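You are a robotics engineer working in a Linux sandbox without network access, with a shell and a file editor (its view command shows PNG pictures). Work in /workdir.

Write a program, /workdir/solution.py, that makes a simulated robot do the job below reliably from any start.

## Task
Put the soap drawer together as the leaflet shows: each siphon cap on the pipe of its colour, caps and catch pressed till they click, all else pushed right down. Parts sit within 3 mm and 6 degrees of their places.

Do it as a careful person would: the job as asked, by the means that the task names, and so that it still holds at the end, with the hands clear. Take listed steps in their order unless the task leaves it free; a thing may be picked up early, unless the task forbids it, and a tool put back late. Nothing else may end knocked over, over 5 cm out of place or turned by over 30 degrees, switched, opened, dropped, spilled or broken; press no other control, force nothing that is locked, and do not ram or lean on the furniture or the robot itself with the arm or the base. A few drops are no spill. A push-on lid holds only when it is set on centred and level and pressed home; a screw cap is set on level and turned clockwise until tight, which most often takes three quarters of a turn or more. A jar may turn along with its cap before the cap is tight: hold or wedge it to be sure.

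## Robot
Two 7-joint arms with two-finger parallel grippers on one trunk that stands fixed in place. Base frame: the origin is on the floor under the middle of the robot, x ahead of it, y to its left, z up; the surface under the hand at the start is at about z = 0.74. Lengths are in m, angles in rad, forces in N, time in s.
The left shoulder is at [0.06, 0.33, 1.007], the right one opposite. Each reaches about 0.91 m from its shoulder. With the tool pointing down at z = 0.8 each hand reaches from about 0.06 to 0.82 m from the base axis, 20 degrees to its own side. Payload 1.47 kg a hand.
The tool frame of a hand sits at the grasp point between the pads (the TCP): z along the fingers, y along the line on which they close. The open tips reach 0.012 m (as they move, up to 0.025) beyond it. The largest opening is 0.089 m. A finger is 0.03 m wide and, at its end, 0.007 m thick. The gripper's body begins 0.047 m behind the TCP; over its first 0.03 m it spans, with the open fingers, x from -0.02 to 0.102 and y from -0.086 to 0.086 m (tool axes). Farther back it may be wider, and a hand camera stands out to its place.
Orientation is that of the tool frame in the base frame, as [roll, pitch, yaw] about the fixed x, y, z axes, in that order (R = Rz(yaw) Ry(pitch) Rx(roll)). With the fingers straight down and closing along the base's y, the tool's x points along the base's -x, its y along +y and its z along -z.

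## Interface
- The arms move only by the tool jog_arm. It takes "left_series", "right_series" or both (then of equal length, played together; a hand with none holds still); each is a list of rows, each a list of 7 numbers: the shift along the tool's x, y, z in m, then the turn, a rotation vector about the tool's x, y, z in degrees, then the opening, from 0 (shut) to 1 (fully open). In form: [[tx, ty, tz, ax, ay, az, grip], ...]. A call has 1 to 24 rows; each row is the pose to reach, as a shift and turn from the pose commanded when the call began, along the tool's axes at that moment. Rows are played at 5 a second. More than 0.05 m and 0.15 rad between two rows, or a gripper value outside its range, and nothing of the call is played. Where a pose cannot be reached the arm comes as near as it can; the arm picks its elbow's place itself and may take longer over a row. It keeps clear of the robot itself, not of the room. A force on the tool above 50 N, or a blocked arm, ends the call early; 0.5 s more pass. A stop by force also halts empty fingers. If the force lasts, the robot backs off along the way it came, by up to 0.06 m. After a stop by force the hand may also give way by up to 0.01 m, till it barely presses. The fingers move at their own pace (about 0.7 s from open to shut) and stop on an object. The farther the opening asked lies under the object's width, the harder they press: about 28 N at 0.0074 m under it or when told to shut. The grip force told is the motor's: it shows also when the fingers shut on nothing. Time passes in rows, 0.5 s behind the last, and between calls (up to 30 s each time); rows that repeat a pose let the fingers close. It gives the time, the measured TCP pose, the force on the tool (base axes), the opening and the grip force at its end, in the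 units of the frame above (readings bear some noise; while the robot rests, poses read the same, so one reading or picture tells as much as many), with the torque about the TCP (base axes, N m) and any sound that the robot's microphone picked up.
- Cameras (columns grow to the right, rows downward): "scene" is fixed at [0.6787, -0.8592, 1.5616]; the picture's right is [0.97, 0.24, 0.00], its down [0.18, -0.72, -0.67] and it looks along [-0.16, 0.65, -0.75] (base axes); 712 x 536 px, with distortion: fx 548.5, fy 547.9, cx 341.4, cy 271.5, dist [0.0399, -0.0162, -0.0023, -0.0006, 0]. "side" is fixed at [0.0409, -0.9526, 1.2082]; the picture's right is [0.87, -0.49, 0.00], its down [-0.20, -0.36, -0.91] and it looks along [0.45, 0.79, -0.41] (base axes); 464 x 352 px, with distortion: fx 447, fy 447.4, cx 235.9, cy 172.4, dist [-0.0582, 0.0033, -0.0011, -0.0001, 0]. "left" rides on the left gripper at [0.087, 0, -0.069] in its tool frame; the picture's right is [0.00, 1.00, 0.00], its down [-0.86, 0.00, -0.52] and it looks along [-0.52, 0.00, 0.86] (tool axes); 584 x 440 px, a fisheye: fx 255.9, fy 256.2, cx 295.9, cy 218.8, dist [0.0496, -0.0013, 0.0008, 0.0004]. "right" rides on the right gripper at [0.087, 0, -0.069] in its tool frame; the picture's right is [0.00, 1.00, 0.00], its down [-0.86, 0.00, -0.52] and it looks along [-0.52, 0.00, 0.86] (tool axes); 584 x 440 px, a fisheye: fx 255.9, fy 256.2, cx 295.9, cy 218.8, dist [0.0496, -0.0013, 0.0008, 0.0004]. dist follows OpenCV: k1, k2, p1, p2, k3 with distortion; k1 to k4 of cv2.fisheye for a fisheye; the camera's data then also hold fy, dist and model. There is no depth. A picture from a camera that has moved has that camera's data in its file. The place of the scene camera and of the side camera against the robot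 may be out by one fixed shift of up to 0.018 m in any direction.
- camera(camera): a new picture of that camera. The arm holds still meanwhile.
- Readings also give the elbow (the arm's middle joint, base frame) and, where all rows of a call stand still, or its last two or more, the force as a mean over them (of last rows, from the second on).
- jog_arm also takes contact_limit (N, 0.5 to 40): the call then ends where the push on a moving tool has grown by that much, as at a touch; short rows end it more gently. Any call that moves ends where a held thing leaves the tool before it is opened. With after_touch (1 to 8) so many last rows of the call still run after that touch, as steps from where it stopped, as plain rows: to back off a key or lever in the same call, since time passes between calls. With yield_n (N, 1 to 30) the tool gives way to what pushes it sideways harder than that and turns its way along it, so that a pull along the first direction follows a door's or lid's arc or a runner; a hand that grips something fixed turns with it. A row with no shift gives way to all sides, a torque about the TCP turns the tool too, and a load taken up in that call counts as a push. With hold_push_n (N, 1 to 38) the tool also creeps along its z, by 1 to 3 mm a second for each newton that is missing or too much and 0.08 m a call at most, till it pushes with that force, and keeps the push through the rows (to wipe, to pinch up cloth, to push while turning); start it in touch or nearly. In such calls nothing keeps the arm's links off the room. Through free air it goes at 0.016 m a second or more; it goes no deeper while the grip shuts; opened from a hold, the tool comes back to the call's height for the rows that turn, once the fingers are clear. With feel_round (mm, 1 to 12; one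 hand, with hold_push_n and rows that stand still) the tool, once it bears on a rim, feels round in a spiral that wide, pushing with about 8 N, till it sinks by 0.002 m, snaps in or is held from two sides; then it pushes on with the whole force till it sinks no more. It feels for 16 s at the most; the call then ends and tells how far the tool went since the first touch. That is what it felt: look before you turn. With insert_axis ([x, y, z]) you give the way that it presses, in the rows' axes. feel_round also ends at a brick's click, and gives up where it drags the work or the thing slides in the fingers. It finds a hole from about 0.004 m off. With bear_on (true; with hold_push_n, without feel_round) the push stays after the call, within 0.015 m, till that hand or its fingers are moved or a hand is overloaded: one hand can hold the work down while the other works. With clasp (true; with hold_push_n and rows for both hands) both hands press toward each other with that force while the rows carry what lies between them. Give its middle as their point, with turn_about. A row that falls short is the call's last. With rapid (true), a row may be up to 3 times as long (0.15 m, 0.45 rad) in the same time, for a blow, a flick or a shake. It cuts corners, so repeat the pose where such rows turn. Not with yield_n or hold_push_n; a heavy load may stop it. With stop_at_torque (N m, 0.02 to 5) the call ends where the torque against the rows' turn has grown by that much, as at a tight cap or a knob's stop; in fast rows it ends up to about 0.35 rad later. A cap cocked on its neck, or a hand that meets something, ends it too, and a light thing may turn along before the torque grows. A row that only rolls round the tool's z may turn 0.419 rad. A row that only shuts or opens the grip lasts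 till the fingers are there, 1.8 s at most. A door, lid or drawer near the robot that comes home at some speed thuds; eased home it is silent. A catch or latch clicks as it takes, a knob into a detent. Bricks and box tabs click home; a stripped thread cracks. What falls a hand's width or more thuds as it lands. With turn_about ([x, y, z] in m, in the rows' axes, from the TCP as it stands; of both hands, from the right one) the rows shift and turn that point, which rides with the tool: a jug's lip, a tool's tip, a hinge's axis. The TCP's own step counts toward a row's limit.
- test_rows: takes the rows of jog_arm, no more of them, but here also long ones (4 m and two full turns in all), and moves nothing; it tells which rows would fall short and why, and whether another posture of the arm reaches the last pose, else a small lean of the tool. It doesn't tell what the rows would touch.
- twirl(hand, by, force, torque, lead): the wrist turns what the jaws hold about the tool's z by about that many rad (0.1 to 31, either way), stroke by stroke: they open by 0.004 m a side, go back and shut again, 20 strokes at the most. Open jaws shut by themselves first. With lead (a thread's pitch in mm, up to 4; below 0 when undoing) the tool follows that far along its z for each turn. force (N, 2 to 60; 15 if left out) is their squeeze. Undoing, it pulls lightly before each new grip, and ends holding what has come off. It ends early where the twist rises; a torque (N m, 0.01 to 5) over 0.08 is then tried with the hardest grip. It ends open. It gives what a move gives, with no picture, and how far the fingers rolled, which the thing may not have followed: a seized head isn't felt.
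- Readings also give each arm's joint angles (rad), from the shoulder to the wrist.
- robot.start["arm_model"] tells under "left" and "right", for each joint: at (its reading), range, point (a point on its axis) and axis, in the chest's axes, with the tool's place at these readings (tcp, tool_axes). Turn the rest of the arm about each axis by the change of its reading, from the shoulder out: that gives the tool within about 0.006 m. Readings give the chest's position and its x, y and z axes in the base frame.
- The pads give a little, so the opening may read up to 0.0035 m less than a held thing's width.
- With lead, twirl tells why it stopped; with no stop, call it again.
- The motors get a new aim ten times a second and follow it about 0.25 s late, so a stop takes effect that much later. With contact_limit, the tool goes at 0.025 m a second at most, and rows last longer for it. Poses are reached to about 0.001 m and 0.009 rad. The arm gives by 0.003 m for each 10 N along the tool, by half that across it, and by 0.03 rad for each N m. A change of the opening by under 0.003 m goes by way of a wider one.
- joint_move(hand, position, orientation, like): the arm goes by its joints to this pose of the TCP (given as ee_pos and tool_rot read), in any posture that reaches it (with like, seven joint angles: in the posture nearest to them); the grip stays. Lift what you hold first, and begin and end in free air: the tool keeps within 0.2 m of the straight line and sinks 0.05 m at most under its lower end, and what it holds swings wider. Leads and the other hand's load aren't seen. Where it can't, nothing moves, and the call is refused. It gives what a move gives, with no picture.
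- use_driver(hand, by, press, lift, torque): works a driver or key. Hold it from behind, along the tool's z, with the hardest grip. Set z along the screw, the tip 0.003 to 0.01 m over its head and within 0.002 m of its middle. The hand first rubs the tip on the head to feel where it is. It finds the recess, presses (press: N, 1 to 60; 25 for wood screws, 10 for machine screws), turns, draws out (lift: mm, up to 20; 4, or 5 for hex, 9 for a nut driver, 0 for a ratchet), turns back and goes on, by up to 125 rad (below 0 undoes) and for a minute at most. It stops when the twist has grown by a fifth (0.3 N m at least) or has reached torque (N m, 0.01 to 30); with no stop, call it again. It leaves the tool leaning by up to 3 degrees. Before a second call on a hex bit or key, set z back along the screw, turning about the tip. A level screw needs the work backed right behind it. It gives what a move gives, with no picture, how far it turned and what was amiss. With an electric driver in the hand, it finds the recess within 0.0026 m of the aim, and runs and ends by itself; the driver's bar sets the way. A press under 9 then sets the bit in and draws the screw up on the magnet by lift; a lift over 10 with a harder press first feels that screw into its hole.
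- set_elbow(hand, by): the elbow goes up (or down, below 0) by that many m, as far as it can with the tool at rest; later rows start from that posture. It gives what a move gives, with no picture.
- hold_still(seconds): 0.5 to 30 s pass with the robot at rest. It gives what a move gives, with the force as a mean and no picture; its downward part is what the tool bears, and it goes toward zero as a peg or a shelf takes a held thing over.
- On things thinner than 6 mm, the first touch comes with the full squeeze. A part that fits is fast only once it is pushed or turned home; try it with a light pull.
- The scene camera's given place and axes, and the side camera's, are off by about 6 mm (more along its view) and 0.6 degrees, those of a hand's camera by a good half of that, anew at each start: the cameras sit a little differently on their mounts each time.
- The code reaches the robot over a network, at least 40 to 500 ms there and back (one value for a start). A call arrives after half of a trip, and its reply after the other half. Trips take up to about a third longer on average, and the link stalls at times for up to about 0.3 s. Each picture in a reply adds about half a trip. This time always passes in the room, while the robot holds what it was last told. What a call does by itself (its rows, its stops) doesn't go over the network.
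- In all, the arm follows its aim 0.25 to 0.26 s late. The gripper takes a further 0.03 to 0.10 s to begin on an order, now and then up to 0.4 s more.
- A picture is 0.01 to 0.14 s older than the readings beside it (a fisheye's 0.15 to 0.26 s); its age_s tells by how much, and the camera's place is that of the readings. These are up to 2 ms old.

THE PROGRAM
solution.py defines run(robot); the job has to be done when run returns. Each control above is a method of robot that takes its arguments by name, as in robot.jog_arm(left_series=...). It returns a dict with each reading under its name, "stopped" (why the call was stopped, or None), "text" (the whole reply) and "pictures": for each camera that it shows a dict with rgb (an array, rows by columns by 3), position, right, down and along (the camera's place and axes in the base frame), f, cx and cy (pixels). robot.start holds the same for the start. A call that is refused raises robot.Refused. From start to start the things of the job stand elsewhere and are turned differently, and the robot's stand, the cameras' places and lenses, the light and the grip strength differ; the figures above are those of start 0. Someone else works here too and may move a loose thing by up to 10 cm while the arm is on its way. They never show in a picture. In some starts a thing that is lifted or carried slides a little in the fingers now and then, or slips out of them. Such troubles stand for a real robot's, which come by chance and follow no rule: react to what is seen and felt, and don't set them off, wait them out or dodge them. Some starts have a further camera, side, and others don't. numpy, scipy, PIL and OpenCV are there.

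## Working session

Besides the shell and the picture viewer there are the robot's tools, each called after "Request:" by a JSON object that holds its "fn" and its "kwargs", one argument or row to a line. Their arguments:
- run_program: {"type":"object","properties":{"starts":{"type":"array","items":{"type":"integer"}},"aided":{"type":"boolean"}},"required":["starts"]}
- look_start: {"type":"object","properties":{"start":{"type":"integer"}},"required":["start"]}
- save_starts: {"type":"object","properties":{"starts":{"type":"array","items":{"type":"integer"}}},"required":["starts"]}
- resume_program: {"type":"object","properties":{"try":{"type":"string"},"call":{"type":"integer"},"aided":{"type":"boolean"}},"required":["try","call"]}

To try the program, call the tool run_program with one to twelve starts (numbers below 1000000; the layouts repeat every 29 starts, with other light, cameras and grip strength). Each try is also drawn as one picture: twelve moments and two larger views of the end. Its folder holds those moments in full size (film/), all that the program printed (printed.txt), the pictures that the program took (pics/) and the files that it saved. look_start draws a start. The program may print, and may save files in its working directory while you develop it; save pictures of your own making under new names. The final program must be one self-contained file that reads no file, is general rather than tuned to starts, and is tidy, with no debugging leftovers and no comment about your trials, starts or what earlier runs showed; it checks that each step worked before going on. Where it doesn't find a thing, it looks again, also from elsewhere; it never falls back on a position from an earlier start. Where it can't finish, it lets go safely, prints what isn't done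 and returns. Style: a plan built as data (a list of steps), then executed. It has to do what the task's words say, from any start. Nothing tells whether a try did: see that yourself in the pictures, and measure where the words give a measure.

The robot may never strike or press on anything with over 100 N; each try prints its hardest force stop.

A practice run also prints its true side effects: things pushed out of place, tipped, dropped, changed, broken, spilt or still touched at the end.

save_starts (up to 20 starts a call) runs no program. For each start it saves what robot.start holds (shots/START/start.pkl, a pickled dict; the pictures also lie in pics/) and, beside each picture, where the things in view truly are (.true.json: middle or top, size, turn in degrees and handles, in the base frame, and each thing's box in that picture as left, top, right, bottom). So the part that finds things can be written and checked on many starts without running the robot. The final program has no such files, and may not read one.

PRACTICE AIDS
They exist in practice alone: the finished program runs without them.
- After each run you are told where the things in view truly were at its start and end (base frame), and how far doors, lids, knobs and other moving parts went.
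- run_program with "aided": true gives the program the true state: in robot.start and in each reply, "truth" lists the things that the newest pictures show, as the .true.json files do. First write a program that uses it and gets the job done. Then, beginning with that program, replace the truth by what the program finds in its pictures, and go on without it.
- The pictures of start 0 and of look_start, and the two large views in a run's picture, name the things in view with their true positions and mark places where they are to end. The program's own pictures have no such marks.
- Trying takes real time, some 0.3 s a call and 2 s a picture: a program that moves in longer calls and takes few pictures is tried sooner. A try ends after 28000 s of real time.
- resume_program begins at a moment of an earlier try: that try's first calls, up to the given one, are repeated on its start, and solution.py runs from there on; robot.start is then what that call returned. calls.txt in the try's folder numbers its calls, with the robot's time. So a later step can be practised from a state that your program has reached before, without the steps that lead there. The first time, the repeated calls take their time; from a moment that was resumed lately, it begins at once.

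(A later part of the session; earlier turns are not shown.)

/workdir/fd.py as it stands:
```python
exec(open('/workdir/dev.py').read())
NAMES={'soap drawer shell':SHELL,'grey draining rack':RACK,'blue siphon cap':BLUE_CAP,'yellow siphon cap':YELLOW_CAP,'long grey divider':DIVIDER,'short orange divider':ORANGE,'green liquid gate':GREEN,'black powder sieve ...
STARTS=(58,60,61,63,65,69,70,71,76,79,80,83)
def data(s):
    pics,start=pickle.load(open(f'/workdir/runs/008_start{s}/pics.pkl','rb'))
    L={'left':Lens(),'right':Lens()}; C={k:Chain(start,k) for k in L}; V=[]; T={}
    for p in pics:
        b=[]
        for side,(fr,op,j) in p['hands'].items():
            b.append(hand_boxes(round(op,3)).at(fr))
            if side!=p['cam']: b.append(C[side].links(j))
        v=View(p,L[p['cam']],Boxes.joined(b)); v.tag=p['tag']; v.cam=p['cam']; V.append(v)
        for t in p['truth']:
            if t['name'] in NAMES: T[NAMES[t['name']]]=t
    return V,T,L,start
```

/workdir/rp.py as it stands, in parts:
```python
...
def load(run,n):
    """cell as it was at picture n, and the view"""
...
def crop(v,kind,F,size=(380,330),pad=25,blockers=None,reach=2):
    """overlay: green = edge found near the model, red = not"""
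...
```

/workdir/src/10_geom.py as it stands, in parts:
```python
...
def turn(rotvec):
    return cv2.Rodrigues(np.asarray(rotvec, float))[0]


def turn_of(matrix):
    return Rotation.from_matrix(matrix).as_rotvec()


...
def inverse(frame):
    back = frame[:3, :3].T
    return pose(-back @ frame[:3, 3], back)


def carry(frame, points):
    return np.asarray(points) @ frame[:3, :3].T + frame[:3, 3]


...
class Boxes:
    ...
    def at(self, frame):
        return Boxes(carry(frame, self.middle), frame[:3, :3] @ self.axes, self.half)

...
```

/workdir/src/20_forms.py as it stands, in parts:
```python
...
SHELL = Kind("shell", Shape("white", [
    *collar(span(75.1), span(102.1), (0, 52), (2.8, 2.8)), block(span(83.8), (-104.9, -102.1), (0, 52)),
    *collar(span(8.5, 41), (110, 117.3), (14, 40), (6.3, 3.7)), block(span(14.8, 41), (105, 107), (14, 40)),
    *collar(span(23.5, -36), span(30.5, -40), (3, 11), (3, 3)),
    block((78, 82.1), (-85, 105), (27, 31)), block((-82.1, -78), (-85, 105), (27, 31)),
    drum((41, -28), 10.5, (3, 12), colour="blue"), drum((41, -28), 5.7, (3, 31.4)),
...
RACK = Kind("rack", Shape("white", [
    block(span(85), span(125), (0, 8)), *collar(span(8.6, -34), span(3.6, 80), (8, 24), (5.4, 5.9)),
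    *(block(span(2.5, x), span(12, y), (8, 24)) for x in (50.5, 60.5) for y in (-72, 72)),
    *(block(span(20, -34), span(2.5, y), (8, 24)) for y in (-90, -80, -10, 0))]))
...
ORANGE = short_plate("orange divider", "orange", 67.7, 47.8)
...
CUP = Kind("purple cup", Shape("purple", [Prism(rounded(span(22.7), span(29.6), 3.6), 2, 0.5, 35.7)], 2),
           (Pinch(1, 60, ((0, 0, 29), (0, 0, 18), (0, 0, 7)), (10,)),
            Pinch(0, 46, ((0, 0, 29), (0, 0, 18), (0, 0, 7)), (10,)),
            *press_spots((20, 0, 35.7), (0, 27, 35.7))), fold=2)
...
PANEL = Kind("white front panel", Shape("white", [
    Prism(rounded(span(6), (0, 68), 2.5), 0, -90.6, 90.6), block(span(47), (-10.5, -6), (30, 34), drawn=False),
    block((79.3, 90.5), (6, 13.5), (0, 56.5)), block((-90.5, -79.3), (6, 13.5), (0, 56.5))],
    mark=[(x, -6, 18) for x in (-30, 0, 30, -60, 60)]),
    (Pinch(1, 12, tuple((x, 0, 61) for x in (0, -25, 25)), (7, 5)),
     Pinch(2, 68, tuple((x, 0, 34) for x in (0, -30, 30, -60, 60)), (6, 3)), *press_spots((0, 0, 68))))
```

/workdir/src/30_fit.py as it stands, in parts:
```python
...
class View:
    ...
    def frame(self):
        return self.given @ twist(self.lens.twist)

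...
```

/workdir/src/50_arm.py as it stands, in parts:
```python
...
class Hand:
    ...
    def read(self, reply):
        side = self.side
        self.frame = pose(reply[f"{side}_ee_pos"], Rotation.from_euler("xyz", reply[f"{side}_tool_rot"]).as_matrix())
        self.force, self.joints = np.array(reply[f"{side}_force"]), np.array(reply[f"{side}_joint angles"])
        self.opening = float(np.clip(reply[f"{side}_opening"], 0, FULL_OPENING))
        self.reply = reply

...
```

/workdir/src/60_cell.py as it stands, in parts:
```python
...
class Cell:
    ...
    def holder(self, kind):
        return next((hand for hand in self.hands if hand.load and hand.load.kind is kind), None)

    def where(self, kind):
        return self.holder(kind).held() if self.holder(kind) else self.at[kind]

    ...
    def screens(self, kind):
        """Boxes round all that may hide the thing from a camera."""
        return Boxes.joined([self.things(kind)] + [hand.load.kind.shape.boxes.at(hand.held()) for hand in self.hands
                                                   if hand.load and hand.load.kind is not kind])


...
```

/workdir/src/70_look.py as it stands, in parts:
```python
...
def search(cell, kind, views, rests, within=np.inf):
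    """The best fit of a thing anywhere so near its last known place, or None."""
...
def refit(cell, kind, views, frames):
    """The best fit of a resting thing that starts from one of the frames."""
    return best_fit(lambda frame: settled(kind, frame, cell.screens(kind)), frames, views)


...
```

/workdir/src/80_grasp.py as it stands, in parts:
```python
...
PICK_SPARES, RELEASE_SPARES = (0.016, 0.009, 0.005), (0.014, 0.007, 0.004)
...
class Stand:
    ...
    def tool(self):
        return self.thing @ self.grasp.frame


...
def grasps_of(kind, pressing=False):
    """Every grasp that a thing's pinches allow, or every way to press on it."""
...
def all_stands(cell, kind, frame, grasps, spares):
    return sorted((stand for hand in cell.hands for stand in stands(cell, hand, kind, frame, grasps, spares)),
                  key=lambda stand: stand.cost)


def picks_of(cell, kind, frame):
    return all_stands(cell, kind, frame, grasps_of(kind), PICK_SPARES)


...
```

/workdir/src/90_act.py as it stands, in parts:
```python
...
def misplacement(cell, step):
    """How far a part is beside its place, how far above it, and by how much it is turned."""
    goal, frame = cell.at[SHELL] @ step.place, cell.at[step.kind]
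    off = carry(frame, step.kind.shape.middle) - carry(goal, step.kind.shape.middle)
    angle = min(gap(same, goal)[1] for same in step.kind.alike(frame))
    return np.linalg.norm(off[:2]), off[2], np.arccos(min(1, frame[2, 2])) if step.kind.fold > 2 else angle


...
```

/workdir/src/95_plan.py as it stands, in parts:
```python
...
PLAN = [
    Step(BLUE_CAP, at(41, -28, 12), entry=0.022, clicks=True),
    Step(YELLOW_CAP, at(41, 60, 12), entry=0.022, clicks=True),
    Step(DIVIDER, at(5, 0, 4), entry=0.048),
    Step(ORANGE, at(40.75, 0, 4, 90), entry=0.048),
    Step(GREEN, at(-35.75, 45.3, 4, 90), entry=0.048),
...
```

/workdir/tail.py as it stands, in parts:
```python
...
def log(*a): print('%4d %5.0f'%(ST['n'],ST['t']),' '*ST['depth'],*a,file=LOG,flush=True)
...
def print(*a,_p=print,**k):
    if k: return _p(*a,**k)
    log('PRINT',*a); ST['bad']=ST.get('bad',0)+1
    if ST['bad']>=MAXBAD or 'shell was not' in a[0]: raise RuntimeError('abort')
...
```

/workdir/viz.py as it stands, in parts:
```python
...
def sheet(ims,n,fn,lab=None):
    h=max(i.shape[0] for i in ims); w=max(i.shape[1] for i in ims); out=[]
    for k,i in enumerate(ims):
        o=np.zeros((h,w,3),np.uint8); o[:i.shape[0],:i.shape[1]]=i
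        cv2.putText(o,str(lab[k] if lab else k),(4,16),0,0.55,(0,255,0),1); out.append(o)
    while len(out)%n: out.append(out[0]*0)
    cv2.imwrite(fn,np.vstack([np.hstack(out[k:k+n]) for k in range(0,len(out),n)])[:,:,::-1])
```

View /workdir/v/a.png

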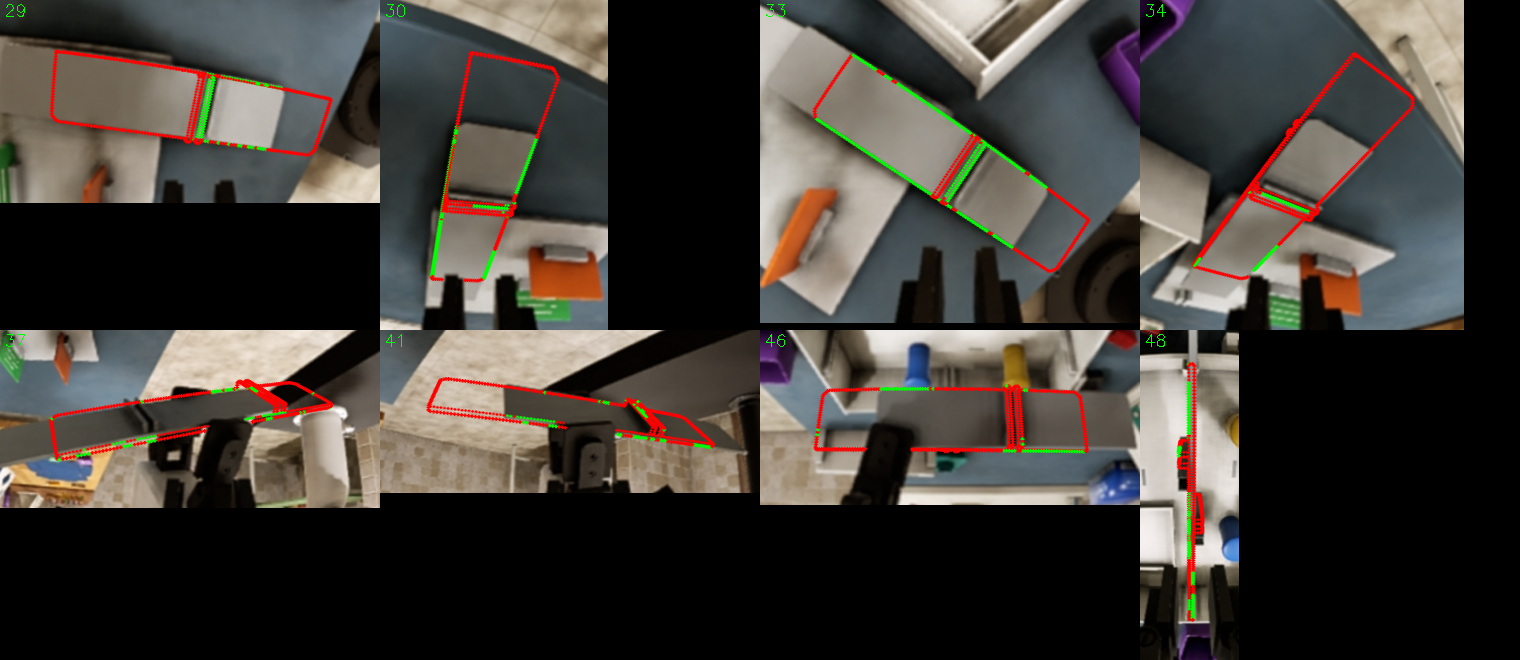

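```bash
cd /workdir; f(){ grep -v "opening\|push \|as much" runs/012_start$1/log.txt | awk -v a=$2 -v b=$3 '$1>=a && $1<=b' | cut -c1-175; }; echo 127; f 127 135 160; f 127 283 520 | grep -v "refit shell\|carry_out\|clicked"
```

```text
127
 136   240    refit shell r27,r28 0.57  d [-0.2  2.7  0.7] 0.5deg err [-0. -1.  0.]
 136   240    refit yellow cap r27,r28 0.60  d [-0.6  0.1 -0.7] 2.1deg err [-1. -1. -1.]
 136   240   => seen True off [ 0.1  0.6 -0.7] r[ -0.1  -0.  -57.9] [ 0.63 -0.7   0.2 ]
 136   240  ==== DONE yellow cap
 136   240  carry_out
 136   240   locate long grey divider
 142   250    refit long grey divider l29 0.70  d [ 2.   0.6 -0.9] 3.5deg err [ 3.  1. -6.]
 145   256    refit long grey divider l29,l30 0.53  d [-0.4  0.2  0.4] 2.1deg err [ 2.  1. -5.]
 145   256   seize long grey divider [l w48 o64 t3 c0.59]
 149   266    refit long grey divider l31 0.72  d [-1.   0.4  1.2] 0.2deg err [ 1.  1. -4.]
 149   266    refit long grey divider l31,l29,l30 0.58  d [-1.2 -1.3  9.6] 12.7deg err [ 1.  0. -0.]
 149   266    TROUBLE the long grey divider has moved
 149   266   PRINT long grey divider: the long grey divider has moved
 149   266   locate long grey divider
 152   270    refit long grey divider l32 0.73  d [-0.1  0.2 -2.1] 1.2deg err [ 1.  0. -2.]
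 155   276    refit long grey divider l32,l33 0.55  d [-0.2  0.8 -1.3] 4.0deg err [ 1.  1. -2.]
 155   276   seize long grey divider [l w48 o64 t10 c0.65]
 158   286    refit long grey divider l34 0.72  d [ 0.2 -0.   0.8] 1.8deg err [ 1.  1. -1.]
 158   286    refit long grey divider l34,l32,l33 0.57  d [ 0.2  0.2 -0.3] 0.4deg err [ 1.  1. -2.]
 285   514    refit green gate l53,l54 0.57  d [-0.2  0.3  0.3] 0.3deg err [-0. -0. -0.]
 285   514   seize green gate [l w3 o19 t0 c0.00]
 288   521    refit green gate l55 0.64  d [1.7 0.5 0.4] 0.9deg err [1. 1. 0.]
 288   521    refit green gate l55,l53,l54 0.46  d [ 0.1 -0.   0. ] 0.1deg err [-0. -0. -0.]
 293   528    feel 5.0 True left [-0.3  1.1 -2. ] F [ 0.5  0.1 -0.2]
 296   532   insert green gate [l w3 o17 t0 c0.12]
 298   534    ~ jog_arm stopped in row 1 (left hand): the held thing left the tool; the commanded pose is now the measured one {}
 298   534    unwind right
 304   545    TROUBLE the green gate slipped out of the fingers
 304   545   PRINT green gate: the green gate slipped out of the fingers
 304   545   locate green gate
 313   558    refit green gate r56 0.00  d [0. 0. 0.] 0.0deg err [ -49. -270.   -8.]
 313   558    search green gate None [0.652, 0.178, 0.77]
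 316   562    refit green gate r56,r57 0.00  d [0. 0. 0.] 0.0deg err [ -49. -270.   -8.]
 316   562    search green gate None [0.652, 0.178, 0.77]
 319   569    refit green gate r57,r58 0.00  d [0. 0. 0.] 0.0deg err [ -49. -270.   -8.]
 319   569    search green gate ('0.71', '[649.7 177.6 748.4] r[  0.2   1.4 162.3]') [0.652, 0.178, 0.77]
 322   575    refit green gate r58,l59 0.65  d [ 1.6  1.3 -1.1] 0.9deg err [-1.  1. -1.]
 322   575   seize green gate [l w3 o19 t0 c0.00]
 326   587    refit green gate l60 0.77  d [ 2.3 -1.4  0.2] 1.2deg err [ 1. -1. -1.]
 326   587    refit green gate l60,r58,l59 0.60  d [ 1.9 -1.6 -0.9] 0.9deg err [ 1. -1. -2.]
 329   592    feel 5.0 True left [-0.9 -0.5 -0.1] F [-0.2 -1.2 -1. ]
 332   596   insert green gate [l w3 o17 t0 c0.12]
 342   614    gauge l61,r62 0.59 [0.59, 0.59, 0.6, 0.56, 0.54, 0.55] 0.6 [-0.1 -0.6 -0.3] r[-0.2  0.  -0.8] err [ 0. -0. -1.]
 344   618    feel 5.0 True left [-0.4 -0.9  1.4] F [-1.4 -0.1 -0.8] z56.3
 352   631    feel 5.0 True left [ 0.7 -0.   1. ] F [ 0.2 -0.4  1.5] z2.9
 356   638   inspect green gate
 364   652    refit green gate r63,r64 0.64  d [-0.8  0.   0.3] 1.3deg err [-1.  0.  0.]
 364   652   => seen True off [0.8 0.  0.3] r[-0.1  0.4 -1.2] [0.93 0.32 1.25]
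 364   652  ==== DONE green gate
 364   652   locate black sieve
 367   657    refit black sieve r65 0.47  d [ 0.8  2.7 -0. ] 0.1deg err [ 0.  2. -0.]
 367   657   seize black sieve [r w5 o21 t0 c0.00]
 370   664    refit black sieve r66 0.69  d [-1.9 -1.9 -0. ] 0.4deg err [-1. -0. -0.]
 370   664    refit black sieve r66,r65 0.38  d [-0.9  0.3 -0. ] 0.5deg err [-0.  2. -0.]
 373   669    feel 5.0 True left [-0.4  1.3 -0.6] F [-0.7  0.7 -1. ]
 378   676   insert black sieve [r w5 o12 t0 c0.06]
 380   678    ~ jog_arm stopped in row 6 (right hand): the held thing left the tool; the commanded pose is now the measured one {}
 380   678    TROUBLE the black sieve slipped out of the fingers
 380   678   PRINT black sieve: the black sieve slipped out of the fingers
 380   678   locate black sieve
 383   680    refit black sieve r67 0.00  d [ 0.  -0.9  0. ] 1.1deg err [-45.  65.   0.]
 383   680    search black sieve ('0.58', '[ 713.3 -304.8  740. ] r[-0.  -0.  68.5]') [0.715, -0.305, 0.76]
 386   684    refit black sieve r67,r68 0.49  d [-0.  -0.1 -0. ] 0.1deg err [-2.  0. -0.]
 386   684   seize black sieve [r w5 o21 t0 c0.00]
 389   692    refit black sieve r69 0.64  d [2.  0.5 0. ] 0.3deg err [ 0.  1. -0.]
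 389   692    refit black sieve r69,r67,r68 0.41  d [0.5 1.  0. ] 0.3deg err [-1.  1. -0.]
 392   697    feel 5.0 True left [-2.5  1.2  0. ] F [-0.5 -0.4 -0.5]
 395   702   insert black sieve [r w5 o12 t0 c0.06]
 403   717    gauge r70,l71 0.45 [0.38, 0.36, 0.36, 0.4, 0.14, 0.29] 0.45 [ 2.  -2.7 -1.5] r[ 0.3  1.  -0.3] err [-2.  2.  2.]
 405   722    feel 5.0 True left [ 1.   1.2 -0.4] F [ 0.5  0.6 -0.2] z54.8
 411   729    feel 5.0 False left [ 0.4  0.3 49.4] F [-1.4 -0.3  1.7] z51.6
 414   730    gauge r72,l73 0.47 [0.47, 0.47, 0.48, 0.49, 0.18, 0.33] 0.49 [-1.   0.8  0.7] r[ 0.3 -0.2  0.3] err [-2.  1.  1.]
 415   735    feel 5.0 True left [ 0.4 -0.  -1.3] F [ 0.2 -1.1  0. ] z53.8
 422   743    feel 5.0 False left [-0.1  0.4 47.7] F [-0.3  0.4 -0.4] z49.8
 425   744    gauge r74,l75 0.46 [0.46, 0.46, 0.46, 0.46, 0.12, 0.33] 0.47 [-0.4  0.2  0.3] r[0.1 0.  0.2] err [-1.  1.  1.]
 426   749    feel 5.0 True left [-0.5 -0.   0.6] F [0.  0.3 0.2] z55.7
 430   754    feel 5.0 False left [ 0.9  0.1 47.2] F [0.3 0.7 0.6] z49.3
 433   755    gauge r76,l77 0.48 [0.48, 0.48, 0.48, 0.49, 0.12, 0.34] 0.5 [-0.3  0.2 -0.1] r[0.1 0.1 0.1] err [-1.  0.  1.]
 435   760    feel 5.0 True left [-0.3 -0.2  0.5] F [ 0.2 -0.2 -1. ] z55.5
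 439   769    feel 5.0 False left [ 0.3 -0.   2.9] F [-0.2  0.6  0.3] z4.9
 443   777   inspect black sieve
 452   792    refit black sieve r78,r79 0.34  d [-0.5 -1.  -0.5] 0.7deg err [ 1. -1.  1.]
 452   792   => seen True off [-1.   0.5  0.5] r[ -0.9   0.4 179.9] [1.35 0.5  0.66]
 452   792  ==== DONE black sieve
 452   792   locate purple cup
 456   798    refit purple cup r80 0.60  d [-0.8  1.1 -0.1] 1.3deg err [-1. -0.  0.]
 456   798   seize purple cup [r w60 o76 t54 c1.94]
 461   808    refit purple cup r81 0.71  d [-1.4  0.4  0.1] 0.6deg err [-2. -0.  0.]
 461   808    refit purple cup r81,r80 0.59  d [-0.6 -0.3  0. ] 0.2deg err [-1. -1.  0.]
 464   814    feel 5.0 True left [-0.6 -1.1 -0.9] F [-0.5  0.1 -0.7]
 469   822   put_down [r w60 o74 t54 c2.04]
 472   832    feel 2.5 False left [-0.9 -0.2  5.9] F [-0.3  0.1  0.4] z-0.6
 474   836   locate purple cup
 477   839    refit purple cup r82 0.58  d [-0.5  0.1  0.6] 0.6deg err [-0. -1.  0.]
 477   839   seize purple cup [r w60 o76 t0 c0.00]
 481   847    refit purple cup r83 0.48  d [ 0.7  2.  -0. ] 3.1deg err [0. 1. 0.]
 481   847    refit purple cup r83,r82 0.47  d [-0.3  0.3  0.1] 0.1deg err [-1. -1.  0.]
 485   853    feel 5.0 True left [ 0.7 -0.5 -0.5] F [-0.5  0.8 -0.6]
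 489   859   insert purple cup [r w60 o74 t0 c0.00]
 496   871    gauge r84,l85 0.51 [0.51, 0.48, 0.46, 0.49, 0.51, 0.52] 0.52 [-0.5 -0.6 -0.6] r[ 0.5  0.2 -0.1] err [ 0. -0.  0.]
 497   878    feel 5.0 False left [ 1.6  1.7 10.6] F [-0.4  0.4  1.8] z24.5
 497   878    TROUBLE the purple cup slipped out of the fingers
 497   878   PRINT purple cup: the purple cup slipped out of the fingers
 497   878   locate purple cup
 502   883    refit purple cup r86 0.14  d [3.9 3.1 0.5] 0.3deg err [-19.   4.  -4.]
 502   883    search purple cup ('0.45', '[709.9 -96.  777.9] r[   1.1 -124.1 -130.2]') [0.715, -0.095, 0.762]
 505   888    refit purple cup r86,r87 0.31  d [-2.2 -4.   0.8] 7.8deg err [-6. 13. 16.]
 505   888    search purple cup ('0.42', '[712.8 -94.9 745.1] r[ 2.9  0.2 90.5]') [0.715, -0.095, 0.762]
 508   894    refit purple cup r87,r88 0.52  d [ 2.2 -1.9 -0.4] 4.2deg err [ 0. -1.  1.]
 508   894   PRINT purple cup: no hand can get hold of the purple cup
 508   894  ABORT
 508   894  cpu 132.976594865
```

```bash
cd /workdir; f(){ grep -v "opening\|as much" runs/012_start$1/log.txt | awk -v a=$2 -v b=$3 '$1>=a && $1<=b' | cut -c1-175; }; echo 137; f 137 540 585; f 137 875 930; echo 141;  f 141 585 625
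```

```text
137
 541   957    refit shell l92,l93 0.56  d [ 0.4 -1.9 -0.1] 0.1deg err [-1. -1.  0.]
 541   957    refit red catch l92,l93 0.57  d [ 1.3 -0.4 -0.2] 3.5deg err [-0.  0. -0.]
 541   957   => seen True off [-0.  -1.3  0.7] r[-3.2  1.3 -0.6] [0.61 0.7  3.5 ]
 541   957  ==== DONE red catch
 541   957  carry_out
 541   957   locate white front panel
 544   962    refit white front panel r94 0.53  d [ 1.5 -1.1 -0. ] 0.3deg err [ 0.  1. -0.]
 544   962   seize white front panel [r w12 o28 t12 c0.11]
 547   967    refit white front panel r95 0.68  d [-0.1 -0.5  0.1] 0.2deg err [-0.  0. -0.]
 547   967    refit white front panel r95,r94 0.63  d [-0.1 -0.5 -0.1] 0.2deg err [-0.  0. -0.]
 549   971    feel 5.0 True left [0.3 0.3 0.3] F [-0.2 -0.1  0. ]
 551   974   insert white front panel [r w12 o26 t12 c0.40]
 558   982    refit shell r96,l97 0.54  d [0.3 1.9 0.2] 0.0deg err [-1.  1.  0.]
 558   982    gauge r96,l97 0.49 [0.47, 0.49, 0.49, 0.23, 0.24, 0.24] 0.5 [-0.5 -0.5 -1.4] r[-0.4  0.2  0.4] err [-0. -1.  1.]
 560   987    feel 5.0 True left [ 0.4  0.4 -0.4] F [-0.7  0.5 -0.4] z54.9
 564   991    feel 5.0 False left [ 0.1  0.3 54.1] F [ 0.3  0.1 -0.3] z53.0
 567   993    refit shell r98,l99 0.60  d [ 0.1  0.2 -0.2] 0.0deg err [-1.  1.  0.]
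 567   993    gauge r98,l99 0.49 [0.49, 0.49, 0.49, 0.24, 0.24, 0.24] 0.5 [-0.3 -0.1  0.1] r[-0.1  0.2  0.1] err [-0. -2.  1.]
 569   998    feel 5.0 True left [ 0.1  0.  -0.2] F [-1.3 -0.8 -1.1] z54.8
 570  1000    feel 5.0 False left [ 0.6  0.1 54.3] F [0.4 0.5 0.7] z53.0
 573  1001    refit shell r100,l101 0.61  d [-0.3  0.   0. ] 0.0deg err [-1.  1.  0.]
 573  1001    gauge r100,l101 0.49 [0.49, 0.49, 0.49, 0.25, 0.25, 0.25] 0.5 [-0.4  0.2 -0.4] r[-0.1  0.2 -0.2] err [ 0. -1.  1.]
 575  1006    feel 5.0 True left [-0.6 -0.5  0.4] F [ 0.3 -0.1 -1.4] z55.5
 581  1013    feel 5.0 False left [ 0.6  0.6 54.4] F [0.2 0.4 0.7] z53.2
 584  1014    refit shell r102,l103 0.60  d [-0.  0. -0.] 0.0deg err [-1.  1.  0.]
 584  1014    gauge r102,l103 0.53 [0.53, 0.52, 0.52, 0.27, 0.27, 0.27] 0.53 [-0.5  0.3  0.6] r[-0.   0.  -0.2] err [ 0. -1.  0.]
 877  1377    feel 5.0 False left [ 0.7 -0.1 54.1] F [-0.3  0.3  1.2] z53.1
 880  1378    refit shell r162,l163 0.52  d [-0.  -0.1  0. ] 0.0deg err [-1.  1.  0.]
 880  1378    gauge r162,l163 0.45 [0.45, 0.44, 0.44, 0.25, 0.24, 0.24] 0.45 [ 0.1 -0.6  0. ] r[-0.4 -0.2  0.1] err [0. 0. 1.]
 882  1382    feel 5.0 True left [0.3 0.7 0. ] F [-0.3  0.  -0.9] z55.1
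 887  1388    feel 5.0 False left [ 1.2 -0.3 54.1] F [-0.6 -1.2  1.1] z53.0
 890  1389    refit shell r164,l165 0.53  d [ 0.3 -0.2 -0.1] 0.1deg err [-1.  1.  0.]
 890  1389    gauge r164,l165 0.45 [0.45, 0.45, 0.45, 0.25, 0.25, 0.25] 0.46 [ 0.1 -0.1 -0.1] r[ 0.  -0.2 -0.2] err [1. 0. 1.]
 893  1394    feel 5.0 True left [0.3 0.2 0.3] F [-0.1 -0.1 -1. ] z55.4
 895  1396    feel 5.0 False left [ 0.9  0.5 54.2] F [-0.5 -0.7  0.1] z52.9
 898  1398    refit shell r166,l167 0.52  d [-0.2  0.1  0. ] 0.1deg err [-1.  1.  0.]
 898  1398    gauge r166,l167 0.47 [0.47, 0.46, 0.47, 0.29, 0.29, 0.3] 0.49 [0.1 0.6 0.3] r[ 0.3 -0.3 -0.1] err [0. 0. 1.]
 900  1402    feel 5.0 True left [ 0.2 -1.   0.2] F [ 0.3 -0.1 -0.5] z55.4
 908  1414    feel 5.0 False left [0.6 0.3 2.8] F [0.1 0.1 0.1] z1.8
 909  1416    push 10.0 F [-3.3  0.   9.1] tool [732.9 -62.7 822.5] z1.7
 910  1418    push 15.0 F [-1.1 -0.4 14.7] tool [732.9 -62.6 822.5] z1.7
 911  1420    push 1.0 F [-0.5 -0.3  1.5] tool [732.4 -63.4 823. ] z2.1
 913  1424   clicked False
 913  1424   inspect white front panel
 922  1438    refit shell r168,r169 0.47  d [ 0.5  0.3 -0.3] 0.1deg err [-0.  1. -0.]
 922  1438    refit white front panel r168,r169 0.49  d [ 0.6 -0.4 -2. ] 0.2deg err [ 0.  0. -1.]
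 922  1438   => seen True off [-0.3 -0.7 -0.4] r[-0.   0.   0.2] [ 0.73 -0.42  0.17]
 922  1438  ==== DONE white front panel
 922  1438  stand_clear
 924  1442  PRINT The drawer is put together.
 924  1442  ABORT
 924  1442  cpu 191.380808844
141
 586   990    refit white front panel r104 0.73  d [-0.8 -1.4 -0.1] 0.3deg err [-1.  1. -0.]
 586   990    refit white front panel r104,r103 0.48  d [-0.2 -1.4  0.3] 0.5deg err [-0.  1.  0.]
 588   994    feel 5.0 True left [-0.4  0.2  0.3] F [-0.9 -1.1 -0.1]
 590   998   insert white front panel [r w12 o26 t0 c0.27]
 597  1009    refit shell r105,l106 0.51  d [-0.8  1.7 -0.7] 0.2deg err [-1.  2. -0.]
 597  1009    gauge r105,l106 0.59 [0.59, 0.6, 0.6, 0.34, 0.34, 0.34] 0.6 [-0.3 -0.1  2. ] r[ 0.  -0.1  0.4] err [ 1.  0. -2.]
 599  1012    feel 5.0 True left [-0.2  0.2 -0.2] F [ 0.5  0.6 -0.5] z54.5
 604  1017    feel 5.0 False left [-0.   0.2 52. ] F [ 0.4  0.  -1.3] z50.2
 607  1018    refit shell r107,l108 0.51  d [ 1.1 -0.4  0.3] 0.0deg err [ 1.  2. -0.]
 607  1018    gauge r107,l108 0.59 [0.59, 0.59, 0.59, 0.31, 0.31, 0.31] 0.59 [ 0.2 -0.3 -1.7] r[0.2 0.1 0.3] err [ 1. -0.  0.]
 609  1022    feel 5.0 True left [ 1.  -0.6  0.7] F [-0.5 -0.7 -0.2] z55.8
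 612  1026    feel 5.0 False left [ 0.7  0.  53.6] F [1.1 0.1 0.5] z52.1
 615  1027    refit shell r109,l110 0.50  d [-0.1 -0.   0.1] 0.1deg err [ 0.  2. -0.]
 615  1027    gauge r109,l110 0.61 [0.61, 0.61, 0.61, 0.31, 0.32, 0.32] 0.61 [0.4 0.  0. ] r[ 0.4 -0.1  0.1] err [ 1. -1. -0.]
 617  1032    feel 5.0 True left [0.5 0.2 0.6] F [ 0.1 -0.2 -1.1] z55.6
 623  1038    feel 5.0 False left [-0.1 -0.2 53.5] F [ 0.  -0.1  0.8] z51.9
```

```bash
cd /workdir; cat > t.py <<'E'
exec(open('rp.py').read())
def show(st): return '%s w%.0f t%.0f c%.2f'%(st.hand.side[0],st.grasp.width*1000,np.degrees(np.arccos(min(1,-st.tool[2,2]))),st.cost)
def last(run): return len(glob.glob(f'runs/{run}/p*.pkl'))
for run,kind in (('012_start118',ORANGE),('012_start123',PANEL),('012_start134',PANEL),('012_start127',CUP)):
    c,v=load(run,last(run)); step=[s for s in PLAN if s.kind is kind][0]; goal=c.at[SHELL]@step.place
    picks=picks_of(c,kind,c.at[kind]); places=all_stands(c,kind,goal,grasps_of(kind),RELEASE_SPARES)
    print(run,len(picks),[show(p) for p in picks[:3]],len(places),[show(p) for p in places[:3]],goal[:3,3],misplacement(c,step))
    for k,F in c.at.items():
        if k in c.truth and np.linalg.norm(carry(F,k.shape.middle)-c.truth[k]['centre'])>0.004 or k in (RACK,kind): print('   ',k.name,carry(F,k.shape.middle),np.degrees(turn_of(F[:3,:3])),c.truth.get(k) and (c.truth[k]['centre'],c.truth[k]['yaw']))
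E
python t.py
```

```text
012_start118 254 ['l w3 t0 c0.00', 'l w3 t0 c0.00', 'l w3 t0 c0.02'] 0 [] [0.601 0.052 0.744] (np.float64(0.24194561252784316), np.float64(0.004869420557136128), np.float64(0.30375150981039833))
    rack [0.649 0.248 0.752] [ -0.01    0.003 -93.603] ([0.648, 0.252, 0.752], -94.0)
    blue cap [0.689 0.072 0.765] [  -0.301   -1.046 -165.501] ([0.628, 0.055, 0.768], -46.0)
    yellow cap [0.601 0.059 0.766] [-0.48  -0.378 13.337] ([0.541, 0.042, 0.768], 18.0)
    purple cup [ 0.517 -0.138  0.758] [ -0.     -0.002 129.935] ([0.515, -0.132, 0.758], 129.0)
    orange divider [0.567 0.291 0.773] [-0.298 -0.334 -8.51 ] ([0.565, 0.292, 0.772], -94.0)
012_start123 0 [] 208 ['l w12 t0 c0.12', 'r w12 t0 c0.12', 'l w12 t0 c0.14'] [ 0.369 -0.03   0.741] (np.float64(0.3629128911341765), np.float64(0.0003514580344032847), np.float64(3.1249056641390363))
    rack [0.592 0.217 0.752] [ -0.01    0.001 -68.533] ([0.59, 0.216, 0.752], -68.0)
    white front panel [ 0.411 -0.391  0.775] [-139.382 -112.518   -0.779] ([0.41, -0.39, 0.774], -101.0)
    blue cap [ 0.541 -0.103  0.767] [   0.185    0.071 -179.519] ([0.453, -0.074, 0.768], -150.0)
    yellow cap [ 0.63  -0.106  0.768] [   0.261    0.391 -178.521] ([0.541, -0.077, 0.768], 79.0)
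    black sieve [ 0.644 -0.029  0.764] [  0.153   1.698 -92.067] ([0.556, -0.001, 0.764], -93.0)
    purple cup [ 0.532 -0.026  0.764] [ -0.102  -2.224 -91.463] ([0.443, 0.003, 0.762], 88.0)
    teal cover [ 0.518 -0.102  0.795] [  0.636   0.835 -91.79 ] ([0.43, -0.073, 0.794], -92.0)
    orange divider [ 0.572 -0.104  0.768] [ -0.914  -0.452 177.528] ([0.481, -0.075, 0.768], -92.0)
    green gate [ 0.618 -0.029  0.767] [  0.372  -0.333 178.829] ([0.529, 0.0, 0.766], -92.0)
    long grey divider [ 0.571 -0.068  0.769] [ -0.073  -0.172 -91.909] ([0.482, -0.04, 0.768], -92.0)
012_start134 0 [] 150 ['l w12 t0 c0.14', 'l w12 t0 c0.14', 'r w12 t0 c0.14'] [0.468 0.014 0.74 ] (np.float64(0.40371264701590354), np.float64(3.8564750006298e-05), np.float64(3.1075035877453803))
    rack [0.628 0.217 0.752] [ -0.017   0.022 -92.083] ([0.625, 0.218, 0.752], -92.0)
    white front panel [ 0.463 -0.39   0.774] [-116.483  135.223   -1.968] ([0.464, -0.39, 0.774], 81.0)
012_start127 0 [] 36 ['r w60 t0 c0.00', 'r w60 t0 c0.00', 'r w60 t12 c0.09'] [ 0.691 -0.096  0.744] (np.float64(0.022712106538596066), np.float64(0.0007688109404019317), np.float64(0.046120596877300475))
    shell [ 0.643 -0.06   0.766] [ 0.017  0.015 90.167] ([0.668, -0.059, 0.766], 90.0)
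    rack [0.654 0.159 0.752] [  -0.012    0.016 -107.669] ([0.653, 0.16, 0.752], -108.0)
    blue cap [ 0.678 -0.019  0.767] [-0.771  0.339  3.446] ([0.704, -0.017, 0.768], -75.0)
    yellow cap [ 0.59  -0.019  0.767] [-0.037 -0.086 32.303] ([0.616, -0.018, 0.768], -52.0)
    black sieve [ 0.577 -0.097  0.764] [  0.669   0.258 -89.906] ([0.602, -0.095, 0.764], 90.0)
    purple cup [ 0.713 -0.095  0.763] [ 2.922  0.193 90.515] ([0.715, -0.095, 0.762], -90.0)
    teal cover [ 0.65  -0.427  0.754] [ 0.001 -0.004 46.528] ([0.652, -0.422, 0.754], 47.0)
    orange divider [ 0.65  -0.019  0.768] [  -0.424    0.533 -179.923] ([0.676, -0.018, 0.768], -89.0)
    green gate [ 0.605 -0.096  0.766] [ -0.55   -0.154 178.974] ([0.631, -0.094, 0.766], -91.0)
    long grey divider [ 0.65  -0.055  0.767] [-0.108  0.472 89.948] ([0.677, -0.053, 0.768], 90.0)
```

```bash
cd /workdir; f(){ cat runs/012_start$1/log.txt | awk -v a=$2 -v b=$3 '$1>=a && $1<=b' | cut -c1-175; }; f 127 489 503; sed -n '495,499p' runs/012_start127/calls.txt | cut -c1-300; grep "white front panel" runs/012_start123/log.txt | head -8 | cut -c1-170;  grep "white front panel" runs/012_start134/log.txt | head -8 | cut -c1-170; cat > t.py <<'E'
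exec(open('rp.py').read())
ims=[];lab=[]
for run,n,k in (('012_start127',84,CUP),('012_start127',85,CUP),('012_start127',86,SHELL),('012_start137',96,PANEL),('012_start137',97,PANEL),('012_start137',97,SHELL)):
    c,v=load(run,n); c2,_=load(run,n+(2 if n>90 else 0)); F=c.where(k) if n<90 else (c.holder(k).frame@inverse(c2.holder(k).load.grasp.frame) if k is PANEL else c2.at[k])
    ims.append(crop(v,k,F,blockers=c.screens(k),size=(520,420),pad=40 if n<90 else 10)); lab.append('%s %d'%(run[-3:],n)); print(n,c.truth.get(SHELL))
sheet(ims,3,'v/a.png',lab)
E
python t.py
```

```text
 489   859   insert purple cup [r w60 o74 t0 c0.00]
 496   871    refit shell r84,l85 0.58  d [-0.7 -0.2 -0.6] 0.2deg err [-1. -0. -0.]
 496   871    gauge r84,l85 0.51 [0.51, 0.48, 0.46, 0.49, 0.51, 0.52] 0.52 [-0.5 -0.6 -0.6] r[ 0.5  0.2 -0.1] err [ 0. -0.  0.]
 497   878    feel 5.0 False left [ 1.6  1.7 10.6] F [-0.4  0.4  1.8] z24.5
 497   878    TROUBLE the purple cup slipped out of the fingers
 497   878   PRINT purple cup: the purple cup slipped out of the fingers
 497   878   locate purple cup
 502   883    refit purple cup r86 0.14  d [3.9 3.1 0.5] 0.3deg err [-19.   4.  -4.]
 502   883    search purple cup ('0.45', '[709.9 -96.  777.9] r[   1.1 -124.1 -130.2]') [0.715, -0.095, 0.762]
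495 870.2 s camera
496 871.4 s jog_arm
497 877.8 s jog_arm
498 878.4 s test_rows
499 881.9 s jog_arm
 634  1026   locate white front panel
 638  1031    refit white front panel r100 0.23  d [-1.3  0.9  0. ] 1.2deg err [-1.  2.  0.]
 638  1031    search white front panel ('0.41', '[ 402.  -390.6  805.9] r[-135.3 -116.4    3.7]') [0.41, -0.39, 0.774]
 642  1039    refit white front panel r100,r101 0.46  d [12.1 -0.4  0.9] 2.1deg err [ 4. -1. -1.]
 642  1039   PRINT white front panel: no hand can get hold of the white front panel
 642  1039   locate white front panel
 645  1043    refit white front panel r102 0.79  d [-4.1  1.5  2. ] 2.4deg err [2. 0. 1.]
 648  1049    refit white front panel r102,r103 0.57  d [-0.6  0.3  0.3] 0.5deg err [1. 0. 1.]
 509   823   locate white front panel
 513   828    refit white front panel r84 0.29  d [-1.3 -1.7  0. ] 1.3deg err [-1. -2. -0.]
 513   828    search white front panel ('0.44', '[ 458.2 -390.9  803.7] r[-136.1 -114.9    1.5]') [0.464, -0.39, 0.774]
 517   836    refit white front panel r84,r85 0.35 alt1 d [ 7.1 -0.9  3.9] 3.1deg err [ 0. -2. -1.]
 517   836   PRINT white front panel: no hand can get hold of the white front panel
 517   836   locate white front panel
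 520   839    refit white front panel r86 0.63  d [-1.7  1.5  0.5] 1.0deg err [-1. -0. -0.]
 523   845    refit white front panel r86,r87 0.45  d [ 1.2 -1.2 -0.6] 0.8deg err [-0. -1. -1.]
84 {'name': 'soap drawer shell', 'centre': [0.644, -0.06, 0.766], 'size': [0.168, 0.226, 0.052], 'yaw': 90.0, 'tilt': 0, 'foot_top_z': [0.74, 0.792]}
85 {'name': 'soap drawer shell', 'centre': [0.644, -0.06, 0.766], 'size': [0.168, 0.226, 0.052], 'yaw': 90.0, 'tilt': 0, 'foot_top_z': [0.74, 0.792]}
86 {'name': 'soap drawer shell', 'centre': [0.668, -0.059, 0.766], 'size': [0.168, 0.226, 0.052], 'yaw': 90.0, 'tilt': 0, 'foot_top_z': [0.74, 0.792]}
96 {'name': 'soap drawer shell', 'centre': [0.624, -0.009, 0.766], 'size': [0.168, 0.226, 0.052], 'yaw': 75.0, 'tilt': 0, 'foot_top_z': [0.74, 0.792]}
97 {'name': 'soap drawer shell', 'centre': [0.624, -0.009, 0.766], 'size': [0.168, 0.226, 0.052], 'yaw': 75.0, 'tilt': 0, 'foot_top_z': [0.74, 0.792]}
97 {'name': 'soap drawer shell', 'centre': [0.624, -0.009, 0.766], 'size': [0.168, 0.226, 0.052], 'yaw': 75.0, 'tilt': 0, 'foot_top_z': [0.74, 0.792]}
```

View /workdir/v/a.png

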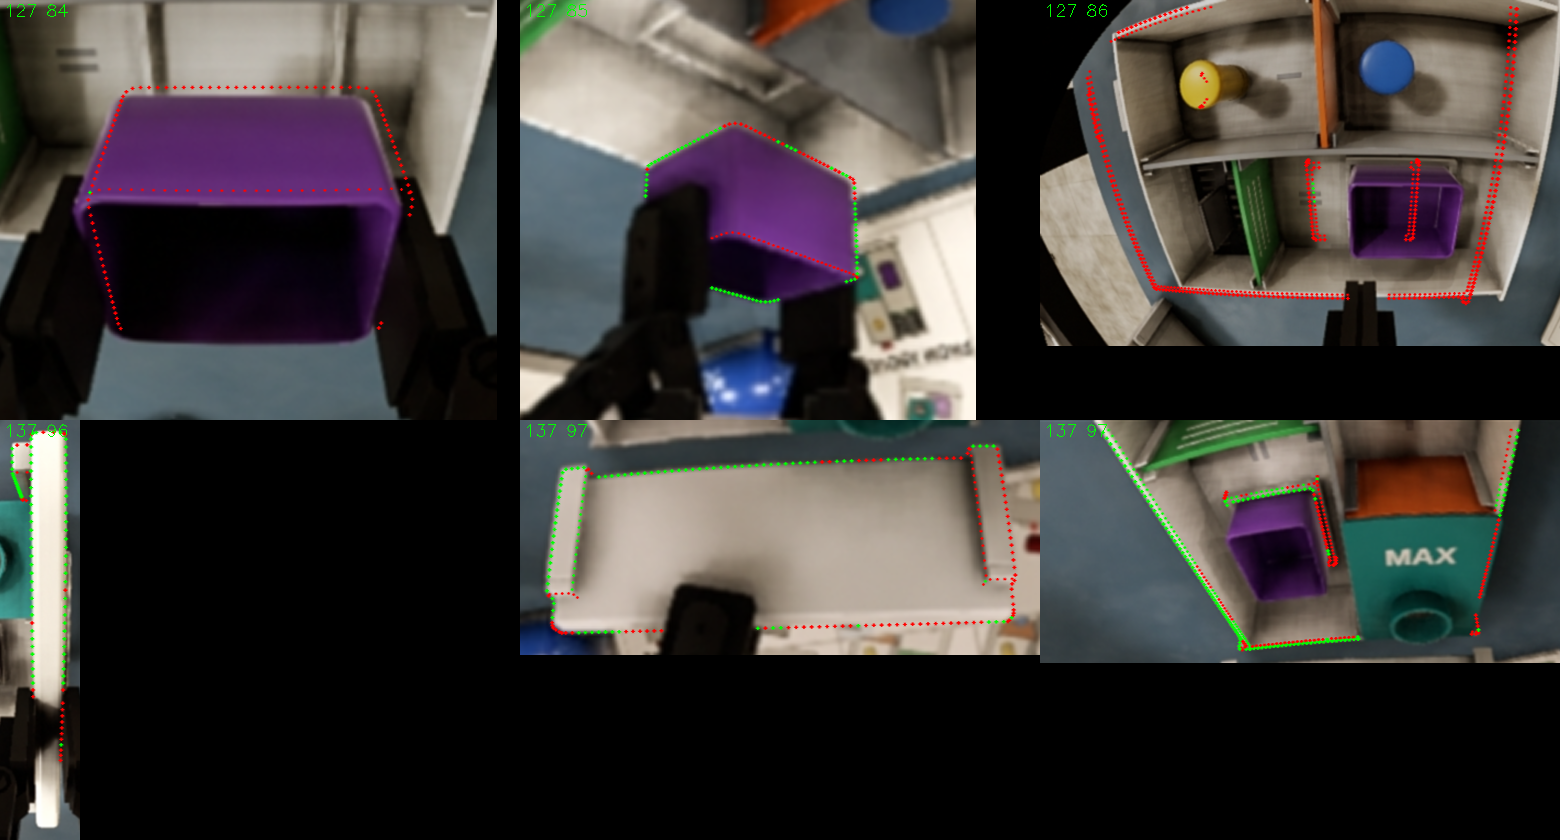

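```bash
cd /workdir; cat > t.py <<'E'
exec(open('rp.py').read())
ims=[];lab=[]
for run,n in (('012_start123',100),('012_start134',84),('011_start87',92),('011_start103',88)):
    c,v=load(run,n); f=refit(c,PANEL,[v],[c.at[PANEL]])
    ims.append(crop(v,PANEL,f.frame,blockers=c.screens(PANEL),size=(700,380),pad=20)); lab.append('%s %d %.2f'%(run[-3:],n,f.score))
sheet(ims,2,'v/a.png',lab)
E
python t.py
```

```text
(no output)
```

View /workdir/v/a.png

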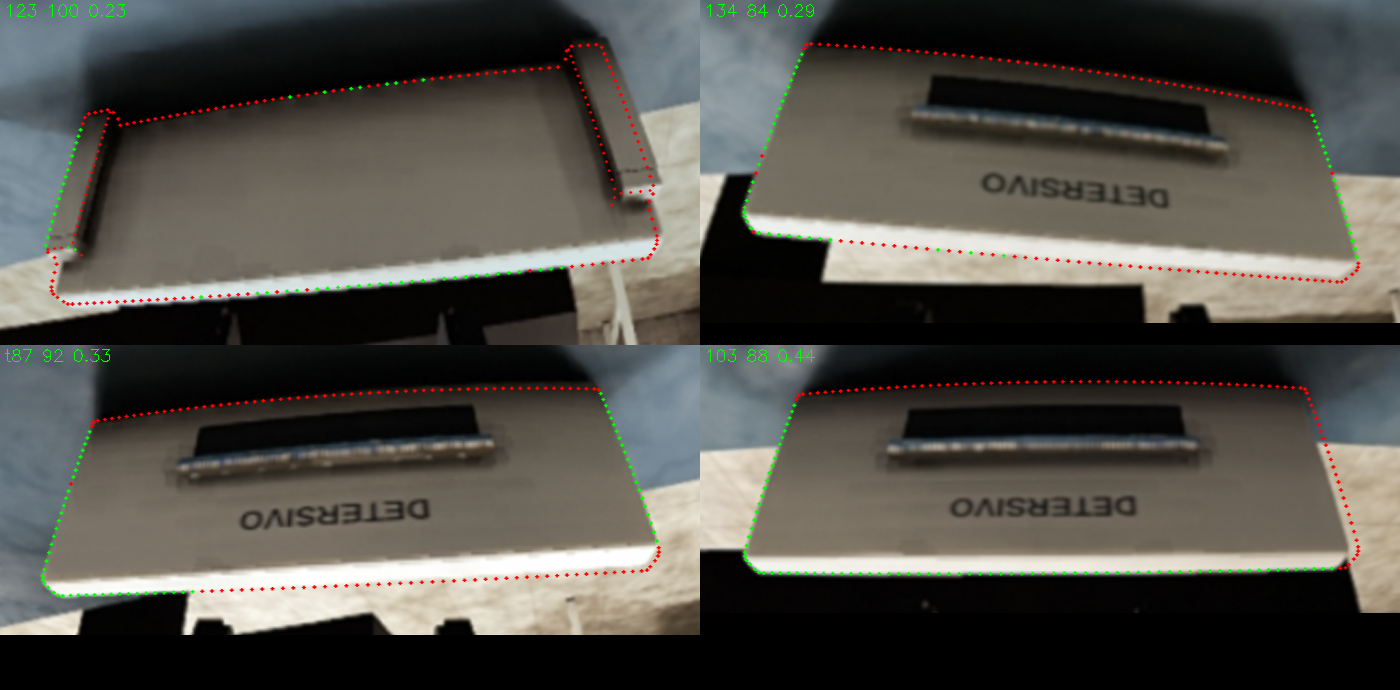

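```bash
cd /workdir; cat > t.py <<'E'
exec(open('rp.py').read())
import re
for d in sorted(glob.glob('runs/01[12]_*')):
  last=None; out=[]; ins=[l for l in open(d+'/log.txt') if ' insert ' in l]
  for n in range(17,130):
    try: p,side,st,truth=pickle.load(open(d+'/p%03d.pkl'%n,'rb'))
    except: break
    t=[t for t in truth if t['name']=='soap drawer shell']
    if t:
        cur=np.array(t[0]['centre'])*1000; R=turn(np.radians(t[0]['yaw'])*Z)
        if last is not None and 2.5<np.abs(cur-last).max()<30: out.append('%d:p%d%s'%(len(st['fitted']),n,np.round((cur-last)@R)[:2]))
        last=cur
  print(d[5:],*out,'| orange',[re.search(r'\[.*\]',l)[0] for l in ins if 'orange' in l][:1])
E
python t.py; grep -n "feel 5.0 False left \[ 0.1  0.3 54.1\]" runs/012_start137/log.txt; sed -n '556,566p' runs/012_start137/calls.txt
```

```text
011_start103 | orange ['[l w3 o7 t0 c0.56]']
011_start109 3:p41[ 1. -4.] | orange ['[r w3 o10 t0 c0.29]']
011_start87 3:p48[ 0. -6.] | orange ['[l w3 o10 t0 c0.38]']
011_start95 | orange ['[l w3 o10 t0 c0.29]']
012_start118 | orange []
012_start119 4:p117[4. 4.] 4:p120[ -1. -16.] 4:p128[3. 1.] | orange ['[l w3 o17 t24 c0.46]']
012_start123 3:p46[-1. -3.] | orange ['[l w3 o10 t0 c0.17]']
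012_start127 5:p78[ 0. -3.] 6:p86[  1. -24.] | orange ['[l w3 o10 t12 c0.36]']
012_start128 0:p25[-3.  3.] 3:p54[ 1. -6.] | orange ['[r w3 o17 t0 c0.13]']
012_start134 0:p21[-3. -1.] 3:p41[ 3. -2.] | orange ['[l w3 o10 t0 c0.22]']
012_start137 3:p50[ 1. -4.] | orange ['[l w3 o10 t0 c0.29]']
012_start141 3:p55[ 2. -6.] 4:p66[-4. -2.] | orange ['[l w3 o17 t0 c0.00]']
270: 564   991    feel 5.0 False left [ 0.1  0.3 54.1] F [ 0.3  0.1 -0.3] z53.0
556 981.1 s jog_arm
557 981.2 s camera
558 982.2 s jog_arm
559 985.8 s jog_arm
560 987.0 s jog_arm
561 987.9 s jog_arm
562 988.8 s jog_arm
563 989.7 s jog_arm
564 991.4 s jog_arm
565 992.6 s jog_arm
566 992.8 s camera
```

```bash
cd /workdir; cat > solution.py <<'E'
import numpy as np
from scipy.spatial.transform import Rotation
def run(robot):
    s=robot.start; R=Rotation.from_euler('xyz',s['right_tool_rot']).as_matrix(); p0=np.array(s['right_ee_pos'])
    print(p0)
    for w in (3,5):
        r=robot.jog_arm(right_series=[[0,0,0,0,0,0,0]]*2,hold_push_n=10,feel_round=w,insert_axis=(-R[2]).tolist())
        print(w,r['time'],np.round((np.array(r['right_ee_pos'])-p0)*1000,1),r['right_force'],r['stopped'],{k:v for k,v in r.items() if k not in s and k!='truth'})
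        if r['right_ee_pos'][2]<p0[2]-0.01: break
E
sed -n '602,605p' runs/012_start141/calls.txt
```

```text
602 1014.4 s jog_arm
603 1015.4 s jog_arm
604 1017.0 s jog_arm
605 1018.3 s jog_arm
```

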